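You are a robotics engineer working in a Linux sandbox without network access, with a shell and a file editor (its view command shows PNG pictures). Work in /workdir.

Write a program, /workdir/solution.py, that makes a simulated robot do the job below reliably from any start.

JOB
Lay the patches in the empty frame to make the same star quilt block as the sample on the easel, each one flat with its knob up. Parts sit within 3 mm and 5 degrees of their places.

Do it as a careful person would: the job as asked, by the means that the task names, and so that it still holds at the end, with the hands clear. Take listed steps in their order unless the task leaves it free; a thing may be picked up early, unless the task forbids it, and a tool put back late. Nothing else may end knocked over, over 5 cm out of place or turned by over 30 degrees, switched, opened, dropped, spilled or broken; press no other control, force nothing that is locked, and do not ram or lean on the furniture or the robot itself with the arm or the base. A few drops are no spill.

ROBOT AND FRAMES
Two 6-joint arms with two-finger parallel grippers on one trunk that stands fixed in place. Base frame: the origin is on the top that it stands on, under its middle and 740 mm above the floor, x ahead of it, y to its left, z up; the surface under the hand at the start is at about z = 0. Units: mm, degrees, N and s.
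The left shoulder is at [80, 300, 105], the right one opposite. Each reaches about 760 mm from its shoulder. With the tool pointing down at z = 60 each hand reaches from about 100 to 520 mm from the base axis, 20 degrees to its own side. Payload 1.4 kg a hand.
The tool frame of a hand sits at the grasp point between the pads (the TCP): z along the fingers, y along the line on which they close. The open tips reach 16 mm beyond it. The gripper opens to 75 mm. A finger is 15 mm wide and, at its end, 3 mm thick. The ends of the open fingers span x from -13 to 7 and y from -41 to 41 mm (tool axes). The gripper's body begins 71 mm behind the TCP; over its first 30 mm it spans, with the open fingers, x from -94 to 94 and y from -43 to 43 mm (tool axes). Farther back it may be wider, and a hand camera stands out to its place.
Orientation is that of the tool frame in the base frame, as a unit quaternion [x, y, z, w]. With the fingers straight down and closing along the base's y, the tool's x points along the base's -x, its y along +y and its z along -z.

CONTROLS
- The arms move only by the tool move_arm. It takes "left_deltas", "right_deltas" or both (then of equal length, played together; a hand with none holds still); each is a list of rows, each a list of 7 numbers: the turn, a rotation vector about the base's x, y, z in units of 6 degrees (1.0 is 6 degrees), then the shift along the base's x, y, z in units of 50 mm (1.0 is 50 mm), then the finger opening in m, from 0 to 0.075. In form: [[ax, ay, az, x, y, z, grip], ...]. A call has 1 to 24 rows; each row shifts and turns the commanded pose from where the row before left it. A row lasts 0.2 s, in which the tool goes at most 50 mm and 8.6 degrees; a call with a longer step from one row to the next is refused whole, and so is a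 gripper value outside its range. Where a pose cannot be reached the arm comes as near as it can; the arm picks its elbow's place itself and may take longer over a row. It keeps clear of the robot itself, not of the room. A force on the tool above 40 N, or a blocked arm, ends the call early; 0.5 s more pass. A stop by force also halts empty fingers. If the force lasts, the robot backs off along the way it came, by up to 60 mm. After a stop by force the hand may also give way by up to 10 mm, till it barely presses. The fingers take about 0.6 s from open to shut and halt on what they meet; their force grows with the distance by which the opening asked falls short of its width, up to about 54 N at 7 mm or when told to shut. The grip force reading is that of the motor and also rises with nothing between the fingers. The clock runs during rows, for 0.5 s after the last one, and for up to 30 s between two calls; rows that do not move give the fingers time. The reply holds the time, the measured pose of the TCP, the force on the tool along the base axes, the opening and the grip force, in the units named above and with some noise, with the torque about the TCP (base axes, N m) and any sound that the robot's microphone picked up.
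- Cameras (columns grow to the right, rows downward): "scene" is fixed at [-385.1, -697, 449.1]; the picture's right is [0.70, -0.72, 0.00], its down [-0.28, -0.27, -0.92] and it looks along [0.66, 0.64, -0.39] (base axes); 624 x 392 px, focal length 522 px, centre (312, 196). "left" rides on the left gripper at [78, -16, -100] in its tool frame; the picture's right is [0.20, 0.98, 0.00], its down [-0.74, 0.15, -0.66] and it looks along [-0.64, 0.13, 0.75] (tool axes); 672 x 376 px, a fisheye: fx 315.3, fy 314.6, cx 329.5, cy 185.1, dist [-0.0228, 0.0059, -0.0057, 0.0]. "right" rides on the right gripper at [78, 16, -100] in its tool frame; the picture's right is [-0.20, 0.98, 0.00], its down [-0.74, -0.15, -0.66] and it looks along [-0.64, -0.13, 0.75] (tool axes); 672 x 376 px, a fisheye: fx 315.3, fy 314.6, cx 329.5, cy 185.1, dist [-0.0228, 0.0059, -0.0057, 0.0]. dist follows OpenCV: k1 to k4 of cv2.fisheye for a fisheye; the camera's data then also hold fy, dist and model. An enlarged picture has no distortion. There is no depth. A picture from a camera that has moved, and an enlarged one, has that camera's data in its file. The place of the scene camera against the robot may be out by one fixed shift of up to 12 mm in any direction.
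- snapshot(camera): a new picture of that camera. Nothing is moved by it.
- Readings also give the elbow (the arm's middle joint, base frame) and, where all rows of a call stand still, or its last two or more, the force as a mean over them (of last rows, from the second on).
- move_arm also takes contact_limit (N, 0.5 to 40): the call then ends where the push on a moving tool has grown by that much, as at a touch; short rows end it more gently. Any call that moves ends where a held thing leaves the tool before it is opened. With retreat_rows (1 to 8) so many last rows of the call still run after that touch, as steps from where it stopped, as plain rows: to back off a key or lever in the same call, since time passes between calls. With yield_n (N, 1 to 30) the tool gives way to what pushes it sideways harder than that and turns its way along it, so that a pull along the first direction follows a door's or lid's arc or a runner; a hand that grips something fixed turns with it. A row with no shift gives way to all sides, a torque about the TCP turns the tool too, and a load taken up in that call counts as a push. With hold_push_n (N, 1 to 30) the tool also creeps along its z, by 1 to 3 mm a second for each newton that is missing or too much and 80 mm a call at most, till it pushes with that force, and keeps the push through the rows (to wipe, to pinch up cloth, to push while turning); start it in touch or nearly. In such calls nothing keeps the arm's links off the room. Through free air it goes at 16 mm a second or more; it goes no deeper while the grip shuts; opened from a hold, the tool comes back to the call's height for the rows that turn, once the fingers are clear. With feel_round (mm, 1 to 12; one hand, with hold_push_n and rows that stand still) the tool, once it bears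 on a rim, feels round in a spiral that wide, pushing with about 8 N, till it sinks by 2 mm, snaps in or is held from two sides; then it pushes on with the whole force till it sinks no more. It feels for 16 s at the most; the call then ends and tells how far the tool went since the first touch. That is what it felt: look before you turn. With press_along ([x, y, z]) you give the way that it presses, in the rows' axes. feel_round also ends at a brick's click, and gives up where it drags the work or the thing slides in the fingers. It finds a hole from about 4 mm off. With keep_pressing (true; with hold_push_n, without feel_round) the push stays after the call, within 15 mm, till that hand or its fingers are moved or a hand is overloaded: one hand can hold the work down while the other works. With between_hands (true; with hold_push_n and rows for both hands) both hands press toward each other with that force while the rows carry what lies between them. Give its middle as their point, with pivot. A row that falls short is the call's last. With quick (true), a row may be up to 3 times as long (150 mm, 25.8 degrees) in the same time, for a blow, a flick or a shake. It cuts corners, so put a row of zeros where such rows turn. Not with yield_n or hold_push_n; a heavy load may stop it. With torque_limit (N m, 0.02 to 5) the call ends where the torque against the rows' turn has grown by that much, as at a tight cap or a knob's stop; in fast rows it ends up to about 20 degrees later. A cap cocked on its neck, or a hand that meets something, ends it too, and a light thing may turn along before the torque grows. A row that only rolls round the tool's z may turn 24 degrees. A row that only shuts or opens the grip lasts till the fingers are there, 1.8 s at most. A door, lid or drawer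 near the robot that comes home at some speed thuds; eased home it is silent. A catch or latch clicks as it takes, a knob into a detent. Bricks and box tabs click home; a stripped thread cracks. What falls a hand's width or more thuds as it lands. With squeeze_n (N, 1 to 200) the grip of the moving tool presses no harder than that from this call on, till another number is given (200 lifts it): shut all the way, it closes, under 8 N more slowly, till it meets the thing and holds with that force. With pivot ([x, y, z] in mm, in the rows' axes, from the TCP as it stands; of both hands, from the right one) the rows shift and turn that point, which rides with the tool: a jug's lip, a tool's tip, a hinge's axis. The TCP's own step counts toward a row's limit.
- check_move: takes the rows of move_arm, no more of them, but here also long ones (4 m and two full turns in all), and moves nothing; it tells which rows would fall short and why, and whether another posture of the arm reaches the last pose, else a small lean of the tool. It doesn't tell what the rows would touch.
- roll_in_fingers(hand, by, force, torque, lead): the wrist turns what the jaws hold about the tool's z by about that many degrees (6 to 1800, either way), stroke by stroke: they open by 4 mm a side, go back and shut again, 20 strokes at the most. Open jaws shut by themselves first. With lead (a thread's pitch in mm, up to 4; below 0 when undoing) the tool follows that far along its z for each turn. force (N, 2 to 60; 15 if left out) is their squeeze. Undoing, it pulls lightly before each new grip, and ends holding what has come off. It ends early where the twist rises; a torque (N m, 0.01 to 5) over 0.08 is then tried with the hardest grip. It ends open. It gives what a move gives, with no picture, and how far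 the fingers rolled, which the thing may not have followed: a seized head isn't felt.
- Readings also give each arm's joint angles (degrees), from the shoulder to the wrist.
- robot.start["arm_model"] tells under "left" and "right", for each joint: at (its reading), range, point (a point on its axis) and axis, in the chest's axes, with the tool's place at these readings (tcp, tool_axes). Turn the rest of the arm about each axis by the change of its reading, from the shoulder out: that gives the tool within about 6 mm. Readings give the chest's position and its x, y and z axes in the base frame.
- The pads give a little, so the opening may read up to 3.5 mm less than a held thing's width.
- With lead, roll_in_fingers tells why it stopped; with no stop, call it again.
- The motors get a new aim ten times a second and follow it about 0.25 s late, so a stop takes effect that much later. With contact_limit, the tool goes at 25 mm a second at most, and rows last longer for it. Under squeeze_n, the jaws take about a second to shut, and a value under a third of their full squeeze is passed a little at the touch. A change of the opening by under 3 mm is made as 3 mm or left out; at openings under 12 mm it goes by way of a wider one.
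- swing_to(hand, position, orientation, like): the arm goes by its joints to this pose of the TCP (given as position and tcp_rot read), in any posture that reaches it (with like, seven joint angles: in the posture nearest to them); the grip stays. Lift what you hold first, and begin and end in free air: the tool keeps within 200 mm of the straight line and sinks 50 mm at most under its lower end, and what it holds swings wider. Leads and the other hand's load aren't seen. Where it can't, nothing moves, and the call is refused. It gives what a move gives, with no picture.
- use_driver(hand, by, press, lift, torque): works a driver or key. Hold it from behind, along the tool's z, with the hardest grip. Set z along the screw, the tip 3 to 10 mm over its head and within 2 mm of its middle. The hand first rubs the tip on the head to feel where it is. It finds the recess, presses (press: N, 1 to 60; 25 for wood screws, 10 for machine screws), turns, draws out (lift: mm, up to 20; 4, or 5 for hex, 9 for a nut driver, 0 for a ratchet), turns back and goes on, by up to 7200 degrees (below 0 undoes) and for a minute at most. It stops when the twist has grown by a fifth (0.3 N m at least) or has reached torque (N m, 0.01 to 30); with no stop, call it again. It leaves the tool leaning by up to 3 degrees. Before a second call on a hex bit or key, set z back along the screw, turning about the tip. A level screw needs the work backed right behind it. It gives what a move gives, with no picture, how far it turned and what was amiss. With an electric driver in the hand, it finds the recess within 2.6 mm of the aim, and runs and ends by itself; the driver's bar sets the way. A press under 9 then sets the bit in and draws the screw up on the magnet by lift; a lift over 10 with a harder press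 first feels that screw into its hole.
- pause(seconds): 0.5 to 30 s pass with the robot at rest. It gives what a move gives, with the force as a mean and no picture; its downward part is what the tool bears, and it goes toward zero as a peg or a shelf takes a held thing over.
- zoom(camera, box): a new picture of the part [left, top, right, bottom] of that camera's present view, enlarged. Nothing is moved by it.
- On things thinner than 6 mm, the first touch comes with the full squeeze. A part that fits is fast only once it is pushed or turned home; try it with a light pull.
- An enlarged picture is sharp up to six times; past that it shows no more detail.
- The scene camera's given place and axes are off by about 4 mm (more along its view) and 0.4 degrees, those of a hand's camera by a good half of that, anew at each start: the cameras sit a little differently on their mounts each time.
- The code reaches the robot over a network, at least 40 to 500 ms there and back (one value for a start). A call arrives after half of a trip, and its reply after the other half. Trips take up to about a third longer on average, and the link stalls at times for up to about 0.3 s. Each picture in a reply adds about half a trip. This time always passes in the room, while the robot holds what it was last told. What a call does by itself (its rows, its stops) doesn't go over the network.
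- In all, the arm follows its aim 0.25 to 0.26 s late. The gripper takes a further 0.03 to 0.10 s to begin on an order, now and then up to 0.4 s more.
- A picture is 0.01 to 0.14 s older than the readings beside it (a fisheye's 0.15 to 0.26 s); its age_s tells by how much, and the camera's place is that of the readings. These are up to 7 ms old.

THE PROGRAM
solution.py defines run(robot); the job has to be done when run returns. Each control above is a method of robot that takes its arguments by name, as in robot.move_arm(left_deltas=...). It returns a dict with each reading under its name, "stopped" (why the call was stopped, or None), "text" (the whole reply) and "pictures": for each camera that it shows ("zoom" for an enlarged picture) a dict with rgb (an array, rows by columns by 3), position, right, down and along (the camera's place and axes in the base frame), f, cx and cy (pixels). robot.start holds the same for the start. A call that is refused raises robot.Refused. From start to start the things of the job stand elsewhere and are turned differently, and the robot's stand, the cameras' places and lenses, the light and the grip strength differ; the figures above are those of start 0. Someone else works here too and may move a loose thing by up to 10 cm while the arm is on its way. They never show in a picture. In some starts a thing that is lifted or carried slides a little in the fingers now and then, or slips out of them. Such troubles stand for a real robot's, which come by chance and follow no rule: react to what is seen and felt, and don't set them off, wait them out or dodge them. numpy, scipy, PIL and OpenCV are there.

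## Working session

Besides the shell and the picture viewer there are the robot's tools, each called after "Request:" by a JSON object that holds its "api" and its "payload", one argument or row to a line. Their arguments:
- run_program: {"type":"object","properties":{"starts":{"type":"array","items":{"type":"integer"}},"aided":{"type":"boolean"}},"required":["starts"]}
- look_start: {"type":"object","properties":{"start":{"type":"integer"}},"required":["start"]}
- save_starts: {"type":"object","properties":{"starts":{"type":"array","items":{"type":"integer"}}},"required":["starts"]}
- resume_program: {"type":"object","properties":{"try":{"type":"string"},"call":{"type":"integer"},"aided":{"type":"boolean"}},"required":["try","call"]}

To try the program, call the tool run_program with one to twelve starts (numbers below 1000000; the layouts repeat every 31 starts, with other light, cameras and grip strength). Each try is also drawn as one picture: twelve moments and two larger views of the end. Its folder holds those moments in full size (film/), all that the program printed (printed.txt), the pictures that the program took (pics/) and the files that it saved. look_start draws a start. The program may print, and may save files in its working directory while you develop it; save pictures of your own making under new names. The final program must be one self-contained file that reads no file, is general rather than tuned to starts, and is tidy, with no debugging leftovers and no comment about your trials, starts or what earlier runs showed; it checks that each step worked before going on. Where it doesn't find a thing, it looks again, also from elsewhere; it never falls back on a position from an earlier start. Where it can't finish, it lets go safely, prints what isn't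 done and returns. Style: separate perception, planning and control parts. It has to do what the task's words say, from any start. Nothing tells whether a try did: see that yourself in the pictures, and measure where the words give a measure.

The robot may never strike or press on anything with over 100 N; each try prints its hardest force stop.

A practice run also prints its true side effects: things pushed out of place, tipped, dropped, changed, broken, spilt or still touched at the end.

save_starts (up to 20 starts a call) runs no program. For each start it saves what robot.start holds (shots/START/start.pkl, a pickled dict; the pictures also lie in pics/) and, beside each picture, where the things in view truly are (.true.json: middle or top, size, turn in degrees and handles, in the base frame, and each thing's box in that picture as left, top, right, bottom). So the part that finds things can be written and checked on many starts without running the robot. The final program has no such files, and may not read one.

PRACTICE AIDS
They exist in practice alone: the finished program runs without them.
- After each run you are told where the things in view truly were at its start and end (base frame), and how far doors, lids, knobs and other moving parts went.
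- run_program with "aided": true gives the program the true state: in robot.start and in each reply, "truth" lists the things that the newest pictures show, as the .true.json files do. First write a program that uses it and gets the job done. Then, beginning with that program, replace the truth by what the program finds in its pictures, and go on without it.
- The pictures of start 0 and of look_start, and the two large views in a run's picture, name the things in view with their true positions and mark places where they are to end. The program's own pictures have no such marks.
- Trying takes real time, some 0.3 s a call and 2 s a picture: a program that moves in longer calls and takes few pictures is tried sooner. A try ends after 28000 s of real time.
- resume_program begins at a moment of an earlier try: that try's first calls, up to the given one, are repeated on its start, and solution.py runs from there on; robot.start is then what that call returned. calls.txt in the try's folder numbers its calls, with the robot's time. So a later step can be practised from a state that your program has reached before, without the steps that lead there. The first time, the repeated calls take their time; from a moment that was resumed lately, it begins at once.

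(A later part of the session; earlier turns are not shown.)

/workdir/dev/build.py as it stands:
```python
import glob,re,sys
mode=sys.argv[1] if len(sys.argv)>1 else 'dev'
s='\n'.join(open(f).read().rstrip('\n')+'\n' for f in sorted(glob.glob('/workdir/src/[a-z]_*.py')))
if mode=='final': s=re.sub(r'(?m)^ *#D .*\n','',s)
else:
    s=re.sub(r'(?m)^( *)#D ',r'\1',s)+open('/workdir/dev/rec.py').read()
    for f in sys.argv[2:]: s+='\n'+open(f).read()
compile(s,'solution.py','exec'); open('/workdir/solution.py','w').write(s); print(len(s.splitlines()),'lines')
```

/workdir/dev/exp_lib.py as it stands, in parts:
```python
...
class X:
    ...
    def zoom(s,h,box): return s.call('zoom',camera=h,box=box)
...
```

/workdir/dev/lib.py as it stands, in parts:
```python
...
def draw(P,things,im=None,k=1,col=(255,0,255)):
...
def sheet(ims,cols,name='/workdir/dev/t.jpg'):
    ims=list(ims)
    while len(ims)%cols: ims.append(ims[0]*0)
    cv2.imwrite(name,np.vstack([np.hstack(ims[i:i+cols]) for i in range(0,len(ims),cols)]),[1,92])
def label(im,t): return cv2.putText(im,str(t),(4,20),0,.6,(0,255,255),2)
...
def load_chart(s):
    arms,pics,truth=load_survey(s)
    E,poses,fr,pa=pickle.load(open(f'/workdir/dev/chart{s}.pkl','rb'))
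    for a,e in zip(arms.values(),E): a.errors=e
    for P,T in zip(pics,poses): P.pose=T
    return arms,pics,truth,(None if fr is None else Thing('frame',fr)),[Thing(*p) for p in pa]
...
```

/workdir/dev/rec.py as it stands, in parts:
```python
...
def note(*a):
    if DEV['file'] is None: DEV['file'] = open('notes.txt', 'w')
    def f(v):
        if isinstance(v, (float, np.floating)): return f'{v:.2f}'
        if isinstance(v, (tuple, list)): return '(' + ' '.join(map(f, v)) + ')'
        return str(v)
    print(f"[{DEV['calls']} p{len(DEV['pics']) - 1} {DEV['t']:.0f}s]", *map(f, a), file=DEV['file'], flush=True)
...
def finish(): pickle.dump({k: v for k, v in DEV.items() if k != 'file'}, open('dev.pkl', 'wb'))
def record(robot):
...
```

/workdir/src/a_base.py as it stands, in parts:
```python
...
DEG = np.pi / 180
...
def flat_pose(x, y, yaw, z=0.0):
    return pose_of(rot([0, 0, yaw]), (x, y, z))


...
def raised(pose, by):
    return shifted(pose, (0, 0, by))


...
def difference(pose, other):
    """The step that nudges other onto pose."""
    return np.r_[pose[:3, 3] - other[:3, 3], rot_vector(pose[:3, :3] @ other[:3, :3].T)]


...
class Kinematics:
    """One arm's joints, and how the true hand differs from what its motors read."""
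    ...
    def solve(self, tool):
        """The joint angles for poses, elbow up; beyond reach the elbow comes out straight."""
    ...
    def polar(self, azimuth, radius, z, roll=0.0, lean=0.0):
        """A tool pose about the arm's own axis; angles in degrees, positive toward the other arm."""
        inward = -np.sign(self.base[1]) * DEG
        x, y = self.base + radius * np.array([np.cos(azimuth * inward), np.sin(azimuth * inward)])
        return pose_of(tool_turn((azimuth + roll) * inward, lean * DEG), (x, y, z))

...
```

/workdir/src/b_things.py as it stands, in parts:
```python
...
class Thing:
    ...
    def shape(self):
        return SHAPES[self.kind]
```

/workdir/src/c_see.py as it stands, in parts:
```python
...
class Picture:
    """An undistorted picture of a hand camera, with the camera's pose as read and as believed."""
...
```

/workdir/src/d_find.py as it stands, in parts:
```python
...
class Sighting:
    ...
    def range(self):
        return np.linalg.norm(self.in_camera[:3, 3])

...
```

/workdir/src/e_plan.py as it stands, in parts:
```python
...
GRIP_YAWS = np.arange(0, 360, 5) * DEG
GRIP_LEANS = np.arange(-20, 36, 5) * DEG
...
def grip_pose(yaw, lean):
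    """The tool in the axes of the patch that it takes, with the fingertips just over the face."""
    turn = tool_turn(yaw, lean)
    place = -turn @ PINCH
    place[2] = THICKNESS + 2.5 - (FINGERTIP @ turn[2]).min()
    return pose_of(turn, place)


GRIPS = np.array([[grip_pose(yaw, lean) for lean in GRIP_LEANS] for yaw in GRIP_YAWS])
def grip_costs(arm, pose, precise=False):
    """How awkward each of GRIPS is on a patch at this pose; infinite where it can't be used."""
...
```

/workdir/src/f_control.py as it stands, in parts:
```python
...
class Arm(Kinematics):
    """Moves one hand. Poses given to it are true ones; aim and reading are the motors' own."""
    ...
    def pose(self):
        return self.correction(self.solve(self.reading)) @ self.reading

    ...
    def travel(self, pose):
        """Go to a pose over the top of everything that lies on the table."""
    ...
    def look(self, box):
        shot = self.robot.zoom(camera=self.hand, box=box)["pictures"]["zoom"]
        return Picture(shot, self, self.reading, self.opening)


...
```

```bash
cd /workdir && grep -v ' send ' runs/012_start14/notes.txt | cut -c1-260 | sed -n '1,200p'
```

```text
[41 p19 92s] chart 17 [ 301.6 -208.1] ([ 0.   0.  -0.  -0.   0.   0.  -0.   0.   0.   0.   1.2  1.2  0.7 -0.   0.  -0. ] [-0.  -0.   0.   0.   0.  -0.   0.  -0.   0.   0.  -1.5  0.5  0.1  0.   0.   0. ])
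[43 p20 115s] sample (30 330 190 0 25) ([ 652.8 -290.1  131.9] [-0.9 -0.   0.5] cclgbclgbclgbclgb)
[43 p20 115s] MOVE corner right 0.00 [286.8 -10. ] [67.5 67.5] lay lean -0.00
[45 p21 118s] pick ([-2.6  0.5  2.1  0.4  0.   0. ] 1.00 0.96)
[46 p21 120s] settle [-1.7  0.1 -3.  -0.3  0.1  0.1]
[50 p22 126s] held ([ 0.3 -0.  -1.6  0.1 -0.4 -0.1] 0.98 0.79 [0.1 0.1 0.2 0.4 0.5 0.2])
[52 p23 129s] inhand ([ 0.1 -0.1  0.  -0.2  0.1 -0. ] 0.92 0.80)
[52 p23 129s] frame ([-1.5  0.9 -0.2  0.2  0.3 -0.1] 0.98 0.47 [0.3 0.1 0.4 0.2 0.2 0.1])
[53 p23 131s] settle [ 0.1  0.2 -0.1  0.4  0.3 -0.3]
[54 p24 131s] inhand ([ 0.  -0.1  0.2 -0.2  0.  -0. ] 0.97 0.79)
[54 p24 131s] frame ([-1.7  0.8 -0.1  0.2  0.3 -0.1] 0.95 0.46 [0.2 0.1 0.3 0.1 0.2 0.1])
[54 p24 131s] hover [-0.2  0.7 -0.   0.4  0.3 -0.2]
[56 p25 133s] inhand ([ 0.  -0.   0.1  0.  -0.1 -0.1] 0.98 0.79)
[56 p25 133s] frame ([-1.7  0.9 -0.1  0.3  0.3 -0. ] 0.92 0.44 [0.2 0.1 0.3 0.1 0.2 0.1])
[56 p25 133s] down [ 0.1  0.8 -0.5  0.4  0.3 -0.2]
[58 p26 136s] inhand ([ 0.  -0.   0.1  0.  -0.2 -0. ] 0.97 0.79)
[58 p26 136s] frame ([-1.6  1.5 -0.   0.3  0.3  0. ] 0.92 0.44 [0.2 0.1 0.3 0.1 0.2 0.1])
[58 p26 136s] seated [-1.8 -2.5  0.8 -0.7  0.4  0.2]
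[61 p27 139s] frame ([-1.9  1.6  0.3  0.3  0.3  0.1] 0.93 0.48 [0.2 0.1 0.3 0.2 0.2 0.1])
[61 p27 139s] laid ([-1.5 -2.5  0.2 -0.  -0.   0.2] 1.00 0.85)
[61 p27 139s] truth ((co (376.00 -135.00 19.00) 90.00 0))
[61 p27 139s] MOVE corner right 0.00 [385.6  45.7] [-67.5  67.5] lay lean -0.00
[63 p28 145s] pick ([-2.4  2.5  2.8  0.4  0.1  0. ] 0.99 0.85)
[64 p28 147s] settle [ 1.6  0.7  4.1  0.2 -0.7  0.1]
[65 p28 148s] settle [ 0.  -0.5 -0.7 -0.  -0.   0.1]
[69 p29 154s] held ([-0.8 -0.5  0.9 -0.2  0.3 -0.1] 0.98 0.80 [0.1 0.1 0.2 0.3 0.6 0.2])
[71 p30 159s] inhand ([-0.   0.1  0.  -0.   0.2  0.1] 0.98 0.80)
[71 p30 159s] frame ([-2.1  0.9 -0.4  0.3  0.4  0.2] 0.95 0.67 [0.1 0.2 0.2 0.2 0.1 0.1])
[72 p30 161s] settle [-0.4 -0.1 -1.4 -0.3  0.5  0. ]
[73 p31 161s] inhand ([ 0.1  0.1 -0.1 -0.1  0.  -0. ] 0.98 0.80)
[73 p31 161s] frame ([-2.3  0.7 -0.4  0.3  0.4  0.2] 0.96 0.63 [0.1 0.1 0.2 0.2 0.1 0.1])
[73 p31 161s] hover [-0.3 -0.2 -1.2 -0.1  0.5 -0. ]
[75 p32 163s] inhand ([-0.2  0.2 -0.1 -0.3 -0.  -0.1] 0.95 0.80)
[75 p32 163s] frame ([-2.   0.6 -0.4  0.3  0.3  0.1] 0.95 0.60 [0.1 0.2 0.2 0.2 0.1 0.1])
[75 p32 163s] down [-0.8 -0.5 -0.8 -0.2  0.6 -0.1]
[77 p33 166s] inhand ([-0.3  0.3 -0.1 -0.   0.4 -0.4] 0.97 0.80)
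[77 p33 166s] frame ([-2.6  1.4 -0.8  0.4  0.4  0.2] 0.90 0.61 [0.1 0.2 0.2 0.2 0.1 0.1])
[77 p33 166s] seated [ 2.4 -1.3  1.1 -0.5 -1.2  0.1]
[80 p34 169s] frame ([-2.4  1.  -0.3  0.3  0.5  0.2] 0.94 0.74 [0.1 0.2 0.2 0.1 0.1 0.1])
[80 p34 169s] laid ([ 2.7 -0.8  0.1  0.   0.  -0.4] 0.97 0.85)
[80 p34 169s] truth ((co (245.00 -133.00 19.00) -90.00 0))
[80 p34 169s] MOVE corner right 0.00 [ 276.8 -359.9] [-67.5 -67.5] lay lean -0.00
[83 p35 178s] pick ([-1.2 -1.   0.3 -0.2  0.3 -0.1] 1.00 0.97)
[84 p35 179s] settle [-0.2 -0.8  0.2 -0.   0.3 -0.2]
[88 p36 185s] held ([ 0.   0.3 -0.3  0.1  0.4 -0.1] 1.00 0.83 [0.1 0.1 0.2 0.3 0.4 0.2])
[91 p37 194s] inhand ([-0.1 -0.1 -0.1  0.1 -0.  -0.2] 0.92 0.83)
[91 p37 194s] frame ([-1.2  0.9 -1.  -0.2  0.   0.4] 0.94 0.39 [0.4 0.2 0.4 0.3 0.3 0.2])
[92 p37 196s] settle [ 0.2 -0.  -0.4  0.1 -0.5  0.2]
[93 p38 196s] inhand ([-0.1 -0.1 -0.   0.1 -0.1 -0.2] 0.83 0.83)
[93 p38 196s] frame ([-1.9  0.7 -0.7 -0.2 -0.   0.4] 0.93 0.35 [0.3 0.4 0.6 0.2 0.2 0.1])
[93 p38 196s] hover [-0.3 -0.  -0.3  0.1 -0.5  0.1]
[95 p39 198s] inhand ([-0.2 -0.1 -0.1  0.1  0.1 -0.2] 0.99 0.84)
[95 p39 198s] frame ([-2.4  0.7 -0.8 -0.3 -0.1  0.4] 0.93 0.35 [0.3 0.4 0.5 0.2 0.2 0.1])
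[95 p39 198s] down [-1.1  0.  -1.2  0.  -0.5  0.1]
[97 p40 201s] inhand ([-0.1 -0.2  0.2 -0.6  0.2 -0.6] 0.98 0.83)
[97 p40 201s] frame ([-2.3  0.3 -0.7 -0.4 -0.   0.3] 0.95 0.34 [0.3 0.4 0.5 0.2 0.2 0.1])
[97 p40 201s] seated [ 2.6  1.1  1.1  1.  -0.4  0. ]
[100 p41 204s] frame ([-1.8  0.3 -1.1 -0.4 -0.1  0.4] 0.89 0.41 [0.3 0.4 0.6 0.2 0.2 0.1])
[100 p41 204s] laid ([ 2.1  0.7  0.1 -0.1  0.  -0.5] 0.96 0.97)
[100 p41 204s] truth ((co (245.00 -267.00 19.00) 90.00 0))
[100 p41 204s] MOVE corner right 0.66 [ 539.3 -471.2] [ 67.5 -67.5] lay lean -5.00
[104 p42 217s] pick ([ 2.2 -1.6  1.2 -0.1  0.2  0.1] 0.98 0.80)
[105 p42 218s] settle [ 0.5  0.3 -0.3 -0.3  0.1  0.2]
[109 p43 224s] held ([-0.7  0.1 -0.3  0.3  0.1  0.1] 0.98 0.82 [0.1 0.2 0.3 0.4 0.8 0.3])
[112 p44 232s] inhand ([-0.  -0.1 -0.  -0.1 -0.2 -0. ] 0.95 0.82)
[112 p44 232s] frame ([-2.6  1.1  0.   0.1  0.2  0.2] 0.91 0.34 [0.2 0.3 0.5 0.3 0.3 0.2])
[113 p44 234s] settle [-1.   0.9 -0.7  0.3  0.3 -0.1]
[114 p44 235s] settle [-1.2  0.3 -0.4  0.1  0.3  0. ]
[115 p44 237s] settle [ 0.4  0.4 -0.3  0.  -0.2  0. ]
[116 p45 237s] inhand ([ 0.  -0.1 -0.  -0.1 -0.1 -0.2] 0.98 0.82)
[116 p45 237s] frame ([-3.   1.1 -0.1  0.   0.3  0.2] 0.85 0.32 [0.2 0.2 0.3 0.2 0.2 0.1])
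[116 p45 237s] hover [ 0.1  0.2 -0.5  0.1 -0.1 -0.1]
[118 p46 239s] inhand ([ 0.1 -0.1  0.   0.  -0.7 -0.1] 0.94 0.82)
[118 p46 239s] frame ([-2.7  1.2  0.3 -0.   0.2  0.1] 0.80 0.33 [0.4 0.3 0.5 0.2 0.2 0.1])
[118 p46 239s] down [ 0.3  0.3 -0.1  0.  -0.2 -0.2]
[120 p47 241s] inhand ([ 0.2 -0.1  0.2 -0.1 -0.9 -0.2] 0.94 0.82)
[120 p47 241s] frame ([-2.3  0.4  0.7 -0.   0.1  0. ] 0.81 0.32 [0.4 0.3 0.5 0.2 0.2 0.1])
[120 p47 241s] seated [-1.8  1.1 -0.6  0.4  1.   0.3]
[123 p48 245s] frame ([-2.6  0.3  0.5 -0.1  0.2  0. ] 0.85 0.37 [0.2 0.2 0.3 0.2 0.2 0.1])
[123 p48 245s] laid ([-2.   1.2  0.1 -0.  -0.   0.1] 0.94 0.86)
[123 p48 245s] truth ((co (375.00 -266.00 19.00) -90.00 0))
[123 p48 245s] MOVE large right 0.00 [ 459.9 -333.7] [71.4  0. ] lay lean -0.00
[126 p49 252s] pick ([ 0.3 -1.3  0.2 -0.  -0.2  0.1] 0.99 1.00)
[127 p49 254s] settle [ 1.2 -2.1 -0.1 -0.4 -0.1 -0. ]
[128 p49 255s] settle [-0.9 -0.2 -0.3 -0.1 -0.1 -0.1]
[132 p50 261s] held ([-1.1 -0.4 -2.2  0.3  0.3  0.1] 0.98 0.72 [0.1 0.2 0.3 0.4 0.9 0.3])
[134 p51 265s] inhand ([-0.  -0.   0.2  0.2 -0.   0.1] 0.96 0.73)
[134 p51 265s] frame ([-1.3  1.   0.6 -0.3  0.4  0.2] 0.91 0.52 [0.2 0.1 0.2 0.2 0.2 0.1])
[135 p51 267s] settle [ 0.7  1.3  0.4 -0.2  0.2  0.1]
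[136 p51 269s] settle [ 0.1 -0.1  1.1 -0.  -0.   0.1]
[137 p52 269s] inhand ([ 0.  -0.   0.2  0.3 -0.1  0. ] 0.98 0.72)
[137 p52 269s] frame ([-1.7  0.8  0.4 -0.5  0.4  0.2] 0.93 0.44 [0.1 0.1 0.2 0.1 0.1 0.1])
[137 p52 269s] hover [ 0.1 -0.2  1.3 -0.1 -0.   0.1]
[139 p53 271s] inhand ([-0.2 -0.3  0.5  0.4  0.  -1.5] 0.89 0.72)
[139 p53 271s] frame ([-1.3  0.7  0.2 -0.5  0.4  0.2] 0.93 0.44 [0.1 0.1 0.1 0.1 0.1 0.1])
[139 p53 271s] down [ 0.2  0.5 -4.6 -0.1  0.1  0.2]
[141 p54 273s] inhand ([-0.2 -0.3  0.5  0.5  0.1 -1.7] 0.89 0.72)
[141 p54 273s] frame ([-1.1  0.7  0.2 -0.5  0.4  0.1] 0.89 0.44 [0.1 0.1 0.1 0.1 0.1 0.1])
[141 p54 273s] seated [-1.7 -0.5  4.8 -0.2  0.3 -0.2]
[143 p54 276s] settle [-0.7 -0.  -0.   0.2 -0.1  0. ]
[144 p55 276s] inhand ([-0.1  0.6  0.1  0.3 -0.4 -1.3] 0.80 0.71)
[144 p55 276s] frame ([-1.7  0.7  0.4 -0.5  0.5  0.2] 0.95 0.45 [0.1 0.1 0.1 0.1 0.1 0.1])
[144 p55 276s] hover [-0.9  0.1  0.4  0.1 -0.1  0.1]
[146 p56 278s] inhand ([-0.2 -0.3  0.6  0.6  0.1 -1.7] 0.91 0.72)
[146 p56 278s] frame ([-1.5  0.5 -0.  -0.5  0.5  0.1] 0.88 0.44 [0.1 0.1 0.1 0.1 0.1 0.1])
[146 p56 278s] down [-0.9  0.2 -4.6  0.1 -0.1  0.1]
[148 p57 280s] inhand ([-0.2 -0.2  0.5  0.6 -0.  -1.9] 0.91 0.71)
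[148 p57 280s] frame ([-1.1  0.4  0.2 -0.5  0.4  0.1] 0.95 0.41 [0.1 0.1 0.1 0.1 0.1 0.1])
[148 p57 280s] seated [-0.4 -0.2  4.6 -0.4  0.5 -0.3]
[150 p57 284s] settle [ 1.4  0.6  1.1  0.2 -0.3  0.1]
[151 p57 285s] settle [-1.6 -0.3 -1.3  0.1  0.2 -0.2]
[152 p57 287s] settle [ 0.2 -0.3  0.3  0.2 -0.1 -0.2]
[153 p58 287s] inhand ([-0.2  0.6  0.3  0.4 -0.4 -1.4] 0.82 0.72)
[153 p58 287s] frame ([-1.5  0.8  0.3 -0.4  0.5  0.2] 0.97 0.46 [0.1 0.1 0.1 0.1 0.1 0.1])
[153 p58 287s] hover [-0.6  0.3  0.2  0.2  0.2 -0.1]
[155 p59 289s] inhand ([-0.2 -0.3  0.6  0.6  0.1 -1.8] 0.92 0.72)
[155 p59 289s] frame ([-1.   0.3  0.  -0.4  0.5  0.1] 0.93 0.44 [0.1 0.1 0.1 0.1 0.1 0.1])
[155 p59 289s] down [ 0.   0.6 -4.6  0.1  0.2 -0. ]
[157 p60 291s] inhand ([-0.2 -0.2  0.5  0.6  0.  -1.9] 0.91 0.71)
[157 p60 291s] frame ([-0.9 -0.1  0.1 -0.5  0.5  0. ] 0.93 0.44 [0.1 0.1 0.1 0.1 0.1 0.1])
[157 p60 291s] seated [-1.6 -0.6  4.7 -0.3  0.1  0. ]
[159 p60 294s] settle [-0.1 -0.6  0.4 -0.2 -0.1  0.1]
[160 p61 294s] inhand ([-0.2  0.6  0.3  0.4 -0.4 -1.5] 0.85 0.71)
[160 p61 294s] frame ([-0.8  0.2  0.6 -0.4  0.5 -0. ] 0.97 0.45 [0.1 0.1 0.1 0.1 0.1 0.1])
[160 p61 294s] hover [-0.2 -0.8  0.7 -0.3  0.   0.1]
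[162 p62 297s] inhand ([-0.2 -0.3  0.5  0.5  0.1 -1.8] 0.89 0.72)
[162 p62 297s] frame ([-0.9  0.  -0.  -0.5  0.5 -0. ] 0.89 0.43 [0.1 0.1 0.1 0.1 0.1 0.1])
[162 p62 297s] down [-0.8 -0.6 -4.6 -0.4  0.3  0.2]
[164 p63 299s] inhand ([-0.2 -0.3  0.6  0.5  0.1 -1.8] 0.92 0.71)
[164 p63 299s] frame ([-0.9 -0.3  0.1 -0.5  0.5 -0.1] 0.89 0.43 [0.1 0.1 0.1 0.1 0.1 0.1])
[164 p63 299s] seated [-0.8  0.6  4.8  0.3  0.  -0.2]
[166 p63 302s] settle [ 0.1  0.7  0.9 -0.2 -0.1  0.2]
[167 p64 302s] inhand ([-0.1  0.5  0.2  0.4 -0.4 -1.4] 0.86 0.71)
[167 p64 302s] frame ([-1.6 -0.8 -0.4 -0.5  0.5 -0.1] 0.96 0.44 [0.1 0.1 0.1 0.1 0.1 0.1])
[167 p64 302s] hover [-0.3  0.2  1.  -0.3 -0.1  0.2]
[169 p65 304s] inhand ([-0.2 -0.3  0.6  0.6  0.1 -1.8] 0.92 0.71)
[169 p65 304s] frame ([-1.   0.1  0.1 -0.4  0.6 -0. ] 0.91 0.45 [0.1 0.1 0.1 0.1 0.1 0.1])
[169 p65 304s] down [-0.6  0.1 -4.8 -0.4  0.2  0.2]
[171 p66 306s] inhand ([-0.2 -0.3  0.5  0.6  0.  -1.9] 0.92 0.71)
[171 p66 306s] frame ([-0.8 -0.5  0.1 -0.5  0.5 -0.1] 0.89 0.44 [0.1 0.1 0.1 0.1 0.1 0.1])
[171 p66 306s] seated [-1.  -0.2  4.8  0.2  0.2 -0.3]
[173 p66 309s] settle [-0.4 -0.4 -0.3  0.1 -0.   0.1]
[174 p67 309s] inhand ([-0.1  0.6  0.2  0.4 -0.4 -1.5] 0.86 0.71)
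[174 p67 309s] frame ([-1.2  0.7  0.5 -0.5  0.6  0.1] 0.94 0.46 [0.1 0.1 0.1 0.1 0.1 0.1])
[174 p67 309s] hover [-1.   1.3 -0.3  0.1  0.1  0.2]
[175 p67 311s] settle [-0.   0.9  0.3 -0.   0.1 -0.2]
[176 p68 311s] inhand ([ 0.1  0.8  0.   0.2 -0.2 -2. ] 0.95 0.71)
[176 p68 311s] frame ([-1.2  0.8  0.6 -0.5  0.5  0.1] 0.95 0.44 [0.1 0.1 0.1 0.1 0.1 0.1])
[176 p68 311s] hover [-0.1  0.7  0.8  0.1  0.  -0.2]
[178 p69 313s] inhand ([-0.2 -0.2  0.6  0.6 -0.  -1.9] 0.92 0.71)
[178 p69 313s] frame ([-0.9  0.6  0.3 -0.5  0.5  0.1] 0.92 0.44 [0.1 0.1 0.1 0.1 0.1 0.1])
[178 p69 313s] down [-0.   0.6 -4.6  0.1  0.3 -0.2]
[180 p70 315s] inhand ([-0.2 -0.2  0.6  0.7  0.  -2. ] 0.92 0.71)
[180 p70 315s] frame ([-1.   0.2  0.2 -0.5  0.5  0. ] 0.90 0.44 [0.1 0.1 0.1 0.1 0.1 0.1])
[180 p70 315s] seated [-1.6 -0.6  4.7 -0.3  0.1  0.2]
```

View /workdir/runs/012_start14/film.png

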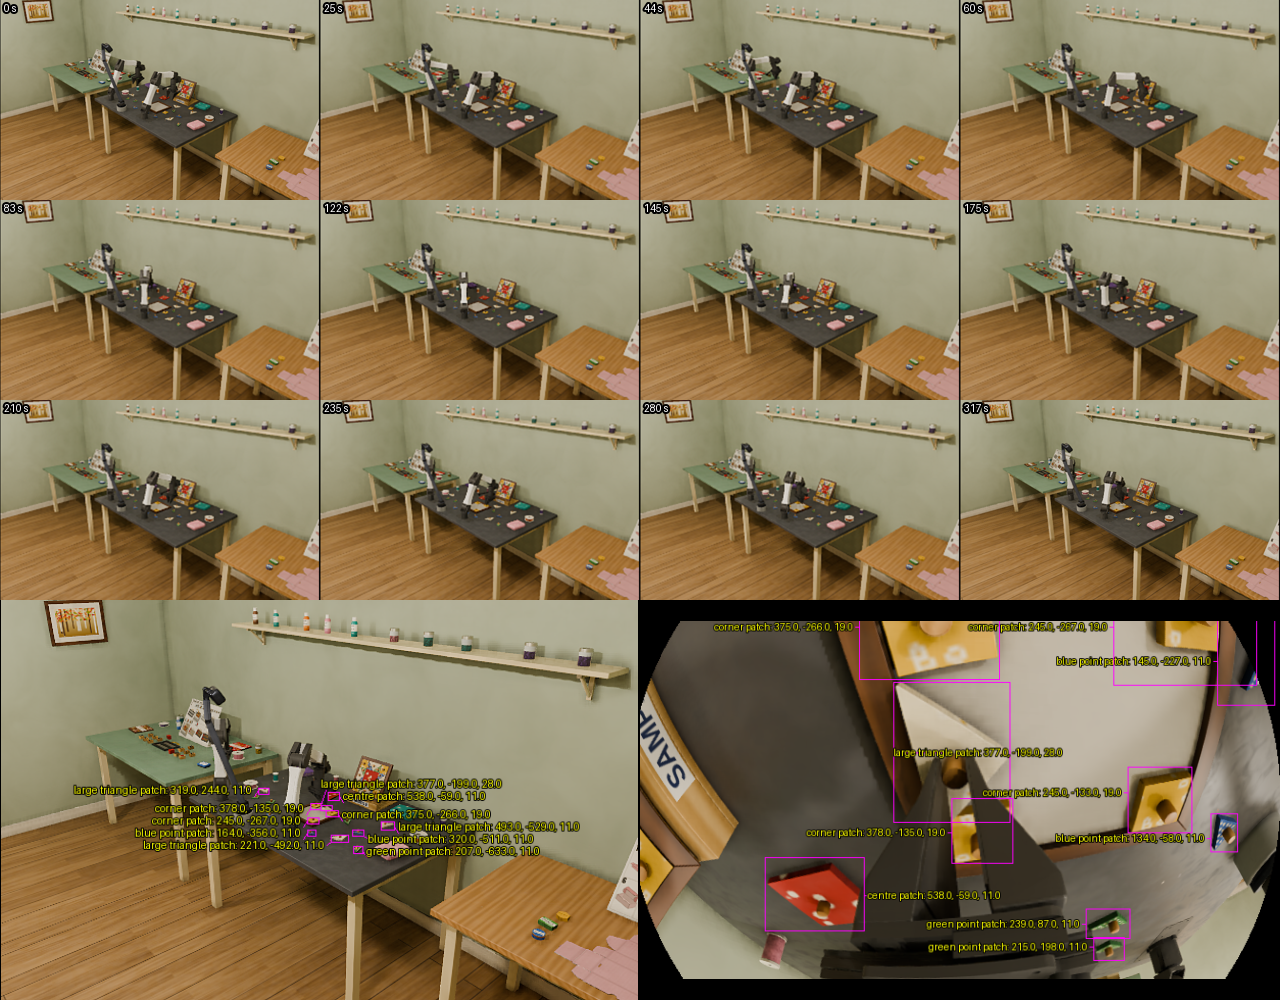

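```bash
cd /workdir && sed -n '/^\[44 /,/^\[81 /p' runs/012_start14/notes.txt | grep -v -e inhand -e frame | cut -c1-200; sed -n '/^\[137 /,/^\[143 /p' runs/012_start14/notes.txt | grep  send | cut -c1-200; tail -5 runs/012_start14/calls.txt | cut -c1-300
```

```text
[44 p20 118s] send right 14 [ 1.1  1.3  2.7  0.5 -0.3 -0.2] 30.00 None ()
[45 p21 118s] pick ([-2.6  0.5  2.1  0.4  0.   0. ] 1.00 0.96)
[46 p21 120s] send right 4 [ 1.7 -0.1  3.   0.3 -0.1 -0.1] 30.00 None ()
[46 p21 120s] settle [-1.7  0.1 -3.  -0.3  0.1  0.1]
[47 p21 122s] send right 7 [ 0.9  0.2  3.1  0.5 -0.2 -0.2] 30.00 None ()
[48 p21 124s] send right 3 [ 0.8 -0.   0.7 -0.2 -0.1  0.1] 11.80 None ()
[49 p21 126s] send right 4 [-0.3 -1.3 -3.5 -0.5  0.1  0.1] 11.80 None ()
[50 p22 126s] held ([ 0.3 -0.  -1.6  0.1 -0.4 -0.1] 0.98 0.79 [0.1 0.1 0.2 0.4 0.5 0.2])
[51 p22 129s] send right 15 [ 1.5 -0.   1.9 -0.  -0.5  0.1] 11.80 None ()
[53 p23 131s] send right 6 [ 1.2 -0.3  2.4 -0.2 -0.3  0.2] 11.80 None ()
[53 p23 131s] settle [ 0.1  0.2 -0.1  0.4  0.3 -0.3]
[54 p24 131s] hover [-0.2  0.7 -0.   0.4  0.3 -0.2]
[55 p24 133s] send right 6 [ 0.9 -0.3  4.7 -0.1 -0.3  0.2] 11.80 None ()
[56 p25 133s] down [ 0.1  0.8 -0.5  0.4  0.3 -0.2]
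[57 p25 136s] send right 7 [-2.3 -2.3  4.7 -0.4  0.5  0.2] 11.80 None ()
[58 p26 136s] seated [-1.8 -2.5  0.8 -0.7  0.4  0.2]
[59 p26 137s] send right 3 [ 0.9 -0.8  3.7 -0.1 -0.3  0.3] 22.80 None ()
[60 p26 139s] send right 6 [ 0.  -1.3 -3.  -0.3  0.3  0.2] 22.80 None ()
[61 p27 139s] laid ([-1.5 -2.5  0.2 -0.  -0.   0.2] 1.00 0.85)
[61 p27 139s] truth ((co (376.00 -135.00 19.00) 90.00 0))
[61 p27 139s] MOVE corner right 0.00 [385.6  45.7] [-67.5  67.5] lay lean -0.00
[62 p27 145s] send right 24 [-0.9 -0.5 -4.5 -0.4  0.6  0.1] 29.60 None ()
[63 p28 145s] pick ([-2.4  2.5  2.8  0.4  0.1  0. ] 0.99 0.85)
[64 p28 147s] send right 4 [-0.4 -0.9 -1.7 -0.3  0.4  0.1] 29.60 None ()
[64 p28 147s] settle [ 1.6  0.7  4.1  0.2 -0.7  0.1]
[65 p28 148s] send right 6 [-0.1 -0.3 -0.2 -0.2  0.3 -0. ] 29.60 None ()
[65 p28 148s] settle [ 0.  -0.5 -0.7 -0.  -0.   0.1]
[66 p28 150s] send right 7 [-0.1  0.5 -0.4 -0.2  0.3 -0.1] 29.60 None ()
[67 p28 153s] send right 3 [-0.1  0.1  0.5 -0.   0.2 -0.1] 11.80 None ()
[68 p28 154s] send right 4 [ 0.4  0.2  0.6  0.1  0.1 -0.1] 11.80 None ()
[69 p29 154s] held ([-0.8 -0.5  0.9 -0.2  0.3 -0.1] 0.98 0.80 [0.1 0.1 0.2 0.3 0.6 0.2])
[70 p29 159s] send right 21 [ 0.6  0.3  0.7  0.2 -0.3 -0.3] 11.80 None ()
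[72 p30 161s] send right 5 [ 0.2 -0.2  1.1  0.  -0.2 -0. ] 11.80 None ()
[72 p30 161s] settle [-0.4 -0.1 -1.4 -0.3  0.5  0. ]
[73 p31 161s] hover [-0.3 -0.2 -1.2 -0.1  0.5 -0. ]
[74 p31 163s] send right 6 [ 0.6  0.1  3.4  0.  -0.3 -0. ] 11.80 None ()
[75 p32 163s] down [-0.8 -0.5 -0.8 -0.2  0.6 -0.1]
[76 p32 166s] send right 7 [ 2.8 -1.9  3.5 -0.6 -0.8  0.1] 11.80 None ()
[77 p33 166s] seated [ 2.4 -1.3  1.1 -0.5 -1.2  0.1]
[78 p33 167s] send right 3 [ 2.  -1.3  2.3 -0.1 -0.7 -0. ] 22.80 None ()
[79 p33 169s] send right 6 [ 0.7 -2.4 -1.9 -0.6 -0.2  0.1] 22.80 None ()
[80 p34 169s] laid ([ 2.7 -0.8  0.1  0.   0.  -0.4] 0.97 0.85)
[80 p34 169s] truth ((co (245.00 -133.00 19.00) -90.00 0))
[80 p34 169s] MOVE corner right 0.00 [ 276.8 -359.9] [-67.5 -67.5] lay lean -0.00
[81 p34 175s] send right 24 [ 1.2  1.4 -0.4 -0.2  0.1 -0. ] 29.60 None ()
[138 p52 271s] send right 5 [-0.  -0.6  7.6  0.3 -0.5 -0.3] 11.80 None ()
[140 p53 273s] send right 6 [-2.5 -0.6  7.4  0.1  0.  -0.3] 11.80 None ()
[142 p54 274s] send right 4 [-0.9 -0.6 -1.6  0.1 -0.1 -0.2] 11.80 None ()
[143 p54 276s] send right 5 [ 0.9  0.   1.4  0.2 -0.3 -0.2] 11.80 None ()
177 313.2 s move_arm
178 313.3 s zoom
179 315.3 s move_arm
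180 315.4 s zoom
181 317.0 s move_arm
```

```bash
cd /workdir && cat > dev/view.py <<'EOF'
"""view.py RUN cols size idx...  : pictures of a run with the fitted things drawn"""
exec(open('/workdir/dev/lib.py').read())
def load_run(run):
    d=glob.glob(f'/workdir/runs/{run}*')[0]; D=pickle.load(open(d+'/dev.pkl','rb'))
    files=sorted(glob.glob(d+'/pics/*zoom.png'))
    def pic(i):
        m=D['pics'][i]; arm=Kinematics(D['start'],m['hand']); arm.errors=m['errors']; arm.hand=m['hand']
        rgb=cv2.imread(files[i+len(files)-len(D['pics']) if D.get('resumed') else i])[...,::-1]
        P=Picture(dict(m['shot'],rgb=rgb),arm,m['tool'],m['opening']); P.rgb=rgb; P.truth=m['truth']; P.call=m['call']
        P.things=[Thing(k,P.pose@T) for n,k,T in D['shows'] if n==i]
        return P
    return D,pic
if __name__=='__main__':
    D,pic=load_run(sys.argv[1]); cols,size=int(sys.argv[2]),int(sys.argv[3]); idx=[]
    for a in sys.argv[4:]: idx+=list(range(*map(int,a.split(':')))) if ':' in a else [int(a)]
    ims=[]
    for i in idx:
        P=pic(i); im=draw(P,P.things); im=cv2.resize(im,(size,size*im.shape[0]//im.shape[1]),interpolation=cv2.INTER_AREA)
        pad=np.zeros((size,size,3),np.uint8); pad[:im.shape[0]]=im[:size]; ims.append(label(pad,i))
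    sheet(ims,cols)
EOF
python3 dev/view.py 012 3 600 21 22 26 27 53 55
```

```text
(no output)
```

View /workdir/dev/t.jpg

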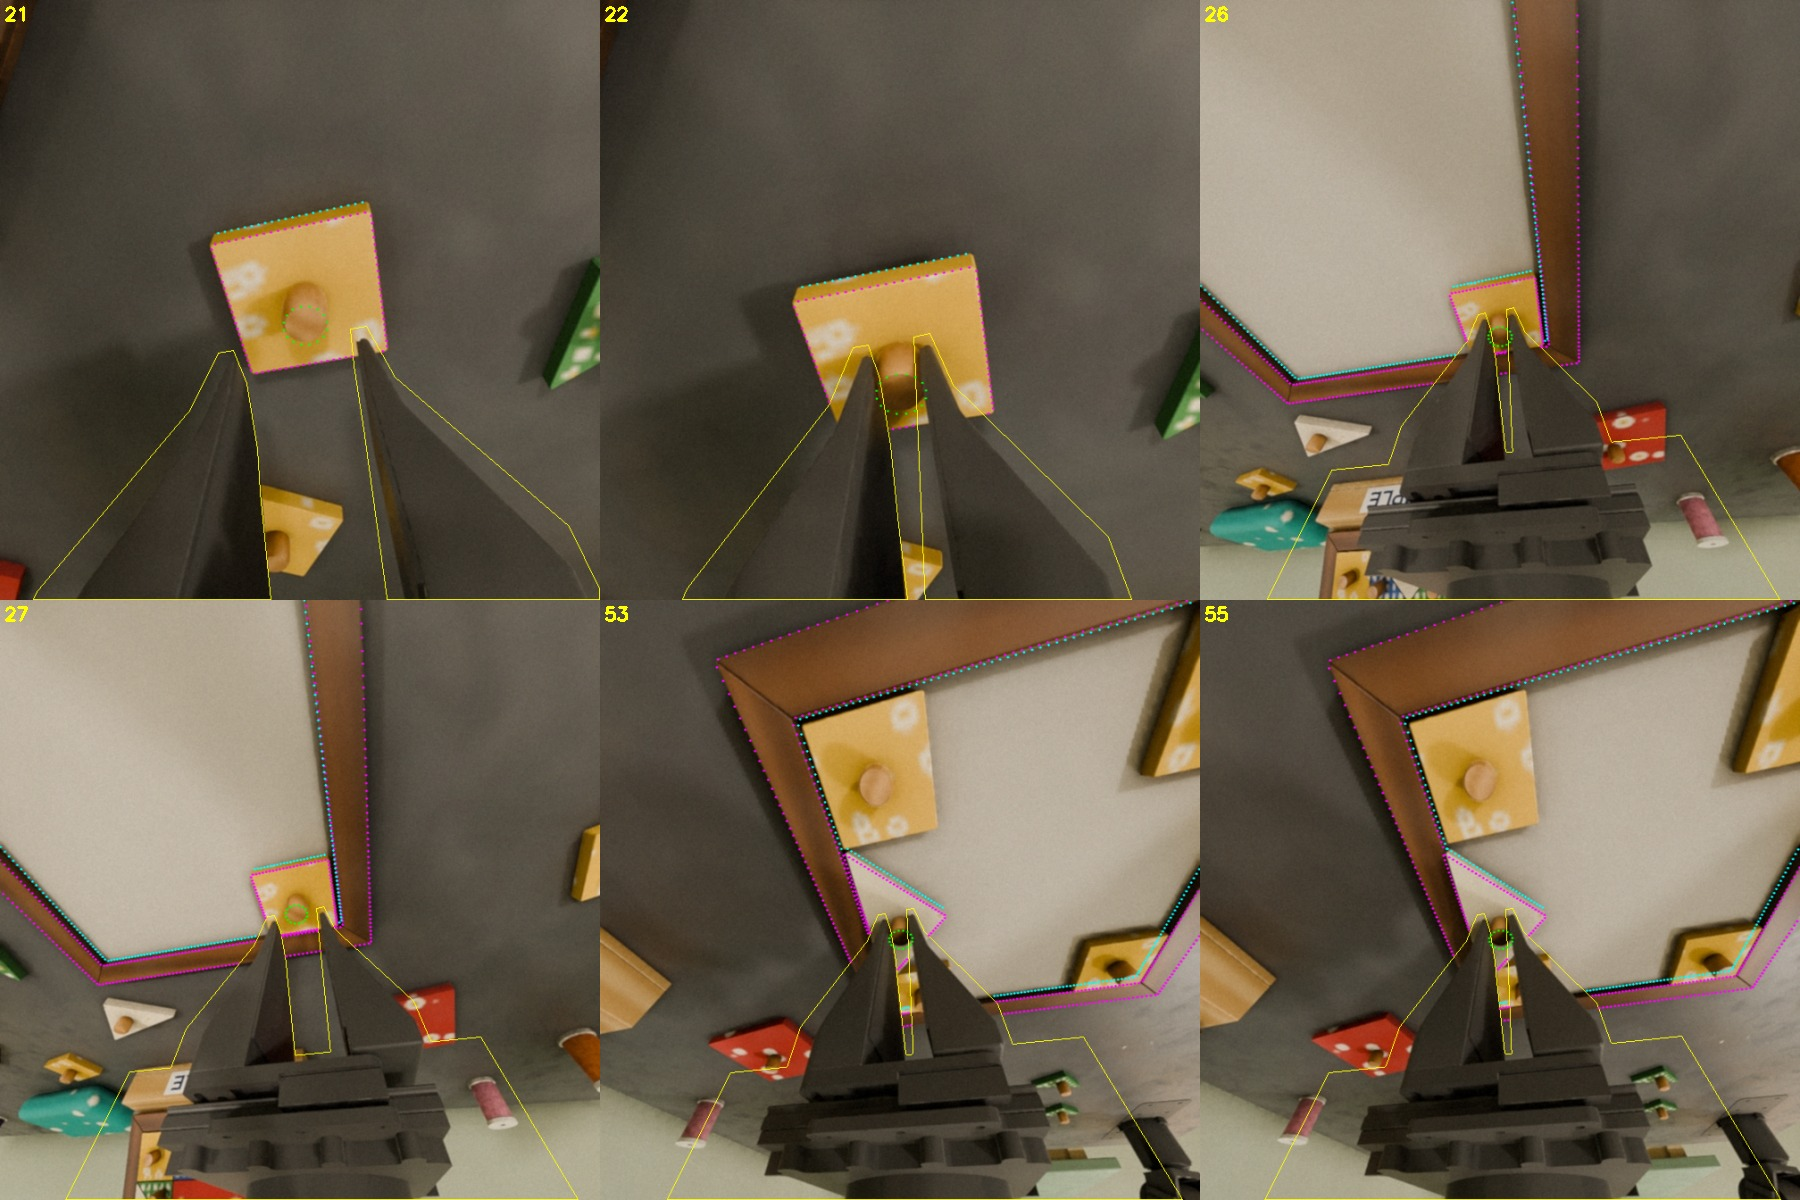

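```bash
cd /workdir && cat > dev/t16.py <<'EOF'
exec(open('dev/lib.py').read())
import json
arms,pics,truth,frame,loose=load_chart(11); A=list(arms.values())
a=A[1]; print(a.base, a.limits/DEG, a.wrist_in_tool, a.shoulder, a.upper_arm,a.forearm,a.wrist_link)
print([ (t['name'],t['centre']) for t in truth if np.hypot(*(np.array(t['centre'][:2])-a.base))<140])
for r in (60,70,80,90,100,120):
    for az in (-90,-45,0,45,90):
        pose=flat_pose(*(a.base+r*np.array([np.cos(az*DEG),np.sin(az*DEG)])),az*DEG)
        room=a.room(a.solve(pose@GRIPS))/DEG; c=grip_costs(a,pose); i=np.unravel_index(c.argmin(),c.shape)
        print(r,az,'room',round(room.max()),(room>2).sum(),'cost',round(c.min(),1),np.isfinite(c).sum(),GRIP_YAWS[i[0]]/DEG,round(GRIP_LEANS[i[1]]/DEG),end=' | ')
    print()
# all true patches of all layouts: distance to the nearest arm axis
R=[]
for s in range(31):
    seen={}
    for f in glob.glob(f'shots/{s}/pics/*.true.json'):
        T=json.load(open(f)); T=T if isinstance(T,list) else list(T.values())[0]
        for t in T:
            if 'patch' in t['name']: seen[tuple(t['centre'])]=t['name']
    for c,n in seen.items(): R.append((min(np.hypot(c[0]-a.base[0],abs(c[1])-abs(a.base[1])),999),s,n[:3],c[:2]))
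R.sort(); print(len(R)); print([(round(r[0]),)+r[1:] for r in R[:14]]); print([(round(r[0]),)+r[1:] for r in R[-14:]])
EOF
python3 dev/t16.py
```

```text
[  60. -300.] [[-148.  173.]
 [ -88.  118.]
 [   2.  175.]
 [ -88.   88.]
 [   2.  178.]
 [-118.  118.]] [ -44.08   -0.   -166.34] [ 20. 105.] 263.99581286448824 [244.94  60.09] 74.01493970242336
[('blue point patch', [155.0, -349.0, 11.0])]
60 -90 room 23 518 cost inf 0 0.0 -20 | 60 -45 room 23 549 cost inf 0 0.0 -20 | 60 0 room 23 557 cost inf 0 0.0 -20 | 60 45 room 23 554 cost inf 0 0.0 -20 | 60 90 room 23 539 cost inf 0 0.0 -20 | 
70 -90 room 24 539 cost inf 0 0.0 -20 | 70 -45 room 24 570 cost inf 0 0.0 -20 | 70 0 room 24 575 cost inf 0 0.0 -20 | 70 45 room 24 574 cost inf 0 0.0 -20 | 70 90 room 24 562 cost inf 0 0.0 -20 | 
80 -90 room 26 564 cost inf 0 0.0 -20 | 80 -45 room 26 592 cost inf 0 0.0 -20 | 80 0 room 26 593 cost inf 0 0.0 -20 | 80 45 room 26 593 cost inf 0 0.0 -20 | 80 90 room 26 585 cost inf 0 0.0 -20 | 
90 -90 room 27 574 cost inf 0 0.0 -20 | 90 -45 room 27 598 cost inf 0 0.0 -20 | 90 0 room 27 598 cost inf 0 0.0 -20 | 90 45 room 27 598 cost inf 0 0.0 -20 | 90 90 room 27 594 cost inf 0 0.0 -20 | 
100 -90 room 28 582 cost 3.8 6 65.0 -15 | 100 -45 room 28 602 cost 3.8 6 65.0 -15 | 100 0 room 28 602 cost 3.8 6 295.0 -15 | 100 45 room 28 602 cost 3.8 6 65.0 -15 | 100 90 room 28 600 cost 3.8 6 295.0 -15 | 
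120 -90 room 31 594 cost 0.1 280 265.0 0 | 120 -45 room 31 600 cost 0.1 280 95.0 0 | 120 0 room 31 600 cost 0.1 280 95.0 0 | 120 45 room 31 600 cost 0.1 280 265.0 0 | 120 90 room 31 600 cost 0.1 280 95.0 0 | Traceback (most recent call last):
  File "/workdir/dev/t16.py", line 18, in <module>
    for t in T:
             ^
TypeError: 'float' object is not iterable
```

```bash
cd /workdir && ls shots/3/pics/; python3 - <<'EOF'
import json,glob,numpy as np
T=json.load(open(glob.glob('shots/3/pics/*scene*.true.json')[0])); print(type(T), list(T)[:5] if isinstance(T,dict) else T[0])
R=[];C=[]
for s in range(31):
    seen={}
    for f in glob.glob(f'shots/{s}/pics/*.true.json'):
        T=json.load(open(f))
        if isinstance(T,dict): T=[v for v in T.values() if isinstance(v,list) and v and isinstance(v[0],dict)][0] if any(isinstance(v,list) and v and isinstance(v[0],dict) for v in T.values()) else []
        for t in T: seen[tuple(t['centre'])]=t['name']
    for c,n in seen.items():
        if 'patch' in n: R.append((np.hypot(c[0]-60,abs(c[1])-300),s,n[:3],c[:2],np.hypot(*c[:2])))
        else: C.append((s,n,c))
R.sort(); print(len(R)); print([(round(r[0]),)+r[1:4] for r in R[:14]]); print([(round(r[0]),)+r[1:4] for r in R[-14:]])
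R.sort(key=lambda r:r[4]); print([(round(r[4]),)+r[1:4] for r in R[:8]])
R.sort(key=lambda r:r[3][0]); print([r[1:4] for r in R[:8]])
print([(s,c[:2]) for s,n,c in C if 'frame' in n])
print(sorted({n for s,n,c in C}))
EOF
```

```text
000_left.json
000_left.png
000_left.true.json
000_right.json
000_right.png
000_right.true.json
000_scene.json
000_scene.png
000_scene.true.json
<class 'dict'> ['time_s', 'things']
492
[(96, 16, 'gre', (156.0, -307.0)), (102, 21, 'blu', (161.0, -283.0)), (103, 28, 'blu', (163.0, -308.0)), (104, 20, 'blu', (153.0, -254.0)), (107, 11, 'blu', (155.0, -349.0)), (107, 24, 'gre', (161.0, -265.0)), (107, 7, 'blu', (142.0, -369.0)), (110, 9, 'gre', (147.0, 233.0)), (114, 15, 'cor', (119.0, 203.0)), (115, 7, 'gre', (157.0, 238.0)), (116, 4, 'lar', (167.0, -344.0)), (118, 5, 'cor', (138.0, -388.0)), (118, 8, 'blu', (-18.0, -212.0)), (118, 14, 'blu', (164.0, -356.0))]
[(536, 18, 'lar', (555.0, -505.0)), (537, 20, 'lar', (507.0, -597.0)), (539, 17, 'lar', (599.0, 292.0)), (542, 18, 'lar', (476.0, -648.0)), (549, 27, 'cen', (526.0, 9.0)), (552, 11, 'lar', (536.0, 21.0)), (554, 18, 'cen', (574.0, -93.0)), (570, 19, 'lar', (431.0, -733.0)), (583, 26, 'gre', (566.0, -11.0)), (588, 11, 'cor', (494.0, -696.0)), (590, 0, 'cor', (605.0, 74.0)), (599, 21, 'cen', (603.0, -48.0)), (607, 22, 'cen', (619.0, 64.0)), (609, 25, 'blu', (491.0, -730.0))]
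[(88, 6, 'gre', (87.0, 12.0)), (90, 22, 'cor', (90.0, 9.0)), (95, 23, 'blu', (94.0, -15.0)), (95, 1, 'gre', (95.0, 6.0)), (97, 8, 'blu', (28.0, 93.0)), (102, 12, 'cor', (33.0, 96.0)), (103, 20, 'cor', (79.0, -66.0)), (104, 5, 'blu', (103.0, 11.0))]
[(8, 'blu', (-18.0, -212.0)), (8, 'blu', (28.0, 93.0)), (12, 'cor', (33.0, 96.0)), (8, 'blu', (34.0, -112.0)), (23, 'gre', (34.0, 152.0)), (9, 'cor', (40.0, 159.0)), (20, 'blu', (43.0, -537.0)), (10, 'cor', (54.0, 145.0))]
[(14, (310.0, -200.0))]
['empty frame', 'ribbon reel', 'thread spool']
```

```bash
cd /workdir && cat > dev/x_reach.py <<'EOF'
def run(robot):
    robot = record(robot)
    arm = Arm(robot, 'right')
    arm.grip = 26.0
    arm.travel(arm.polar(0, 200, 90))
    def check(tool):
        a = raised(tool, 30); rows = []; last = arm.aim
        for t in (a, tool):
            s = difference(t, last); last = t
            rows.append([*(s[3:] / (6 * DEG)), *(s[:3] / 50), 0.026])
        try: r = robot.check_move(right_deltas=rows)
        except robot.Refused as e: return 'REF ' + str(e)[:80]
        return r['text']
    seen = {}
    for r in (70, 80, 90, 100, 110):
        for lean in (-15, 0, 15):
            line = ''
            for roll in (0, 30, 60, 75, 90, 110):
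                t = check(flat_pose(*(arm.base + [r, 0]), 0) @ grip_pose(roll * DEG, lean * DEG))
                key = ''.join(c for c in t if not c.isdigit())[:200]
                if key not in seen: seen[key] = len(seen); note('TEXT', seen[key], t[:400])
                line += f' {seen[key]}'
            note('r', r, 'lean', lean, line)
    for r in (590, 600, 610, 620, 630, 640):
        line = ''
        for lean in (30, 35, 40, 45):
            tool = flat_pose(*(arm.base + [r, 0]), 0) @ grip_pose(0, lean * DEG)
            t = check(tool)
            key = ''.join(c for c in t if not c.isdigit())[:200]
            if key not in seen: seen[key] = len(seen); note('TEXT', seen[key], t[:400])
            line += f' {seen[key]}({arm.room(arm.solve(tool)) / DEG:.0f})'
        note('far', r, line)
    left = Arm(robot, 'left'); left.grip = 20.0
    left.travel(left.polar(55, 330, 110, 100, 30)); left.look([0, 0, 672, 376]); left.look([230, 20, 430, 220])
    arm.travel(arm.polar(0, 200, 100, 110, 0)); arm.look([0, 0, 672, 376])
    finish()
EOF
python3 dev/build.py dev dev/x_reach.py
```

```text
1524 lines
```

Request:
{"api": "run_program", "payload": {
  "starts": [16],
  "aided": true
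}}

```text
start 16: the program ran to its end; ended at 39 s after 121 calls; force stops 0; side effects: none; picture: runs/013_start16/film.png
truly, at the start (base frame, mm): centre patch middle [504.0, 109.0, 11.0], turned -85.0 degrees; blue point patch middle [498.0, -9.0, 11.0], turned -5.0 degrees; blue point patch middle [294.0, -342.0, 11.0], turned -28.0 degrees; blue point patch middle [491.0, 215.0, 11.0], turned -101.0 degrees; blue point patch middle [381.0, -251.0, 11.0], turned 179.0 degrees; green point patch middle [156.0, -307.0, 11.0], turned 14.0 degrees; green point patch middle [363.0, 118.0, 11.0], turned 93.0 degrees; green point patch middle [182.0, 219.0, 11.0], turned -85.0 degrees; green point patch middle [165.0, -230.0, 11.0], turned 37.0 degrees; large triangle patch middle [472.0, 339.0, 11.0], turned 147.0 degrees; large triangle patch middle [176.0, -405.0, 11.0], turned 0.0 degrees; large triangle patch middle [385.0, -369.0, 11.0], turned -94.0 degrees; large triangle patch middle [498.0, -110.0, 11.0], turned 85.0 degrees; corner patch middle [485.0, -440.0, 11.0], turned -60.0 degrees; corner patch middle [272.0, 110.0, 11.0], turned -26.0 degrees; corner patch middle [112.0, 162.0, 11.0], turned -45.0 degrees
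truly, at the end (base frame, mm): centre patch middle [504.0, 109.0, 11.0], turned -85.0 degrees; blue point patch middle [498.0, -9.0, 11.0], turned -5.0 degrees; blue point patch middle [294.0, -342.0, 11.0], turned -28.0 degrees; blue point patch middle [491.0, 215.0, 11.0], turned -101.0 degrees; blue point patch middle [381.0, -251.0, 11.0], turned 179.0 degrees; green point patch middle [156.0, -307.0, 11.0], turned 14.0 degrees; green point patch middle [363.0, 118.0, 11.0], turned 93.0 degrees; green point patch middle [165.0, -230.0, 11.0], turned 37.0 degrees; large triangle patch middle [472.0, 339.0, 11.0], turned 147.0 degrees; large triangle patch middle [176.0, -405.0, 11.0], turned 0.0 degrees; large triangle patch middle [385.0, -369.0, 11.0], turned -94.0 degrees; large triangle patch middle [498.0, -110.0, 11.0], turned 85.0 degrees; corner patch middle [485.0, -440.0, 11.0], turned -60.0 degrees; corner patch middle [272.0, 110.0, 11.0], turned -26.0 degrees; corner patch middle [112.0, 162.0, 11.0], turned -45.0 degrees; corner patch middle [553.0, -329.0, 11.0], turned 167.0 degrees
```

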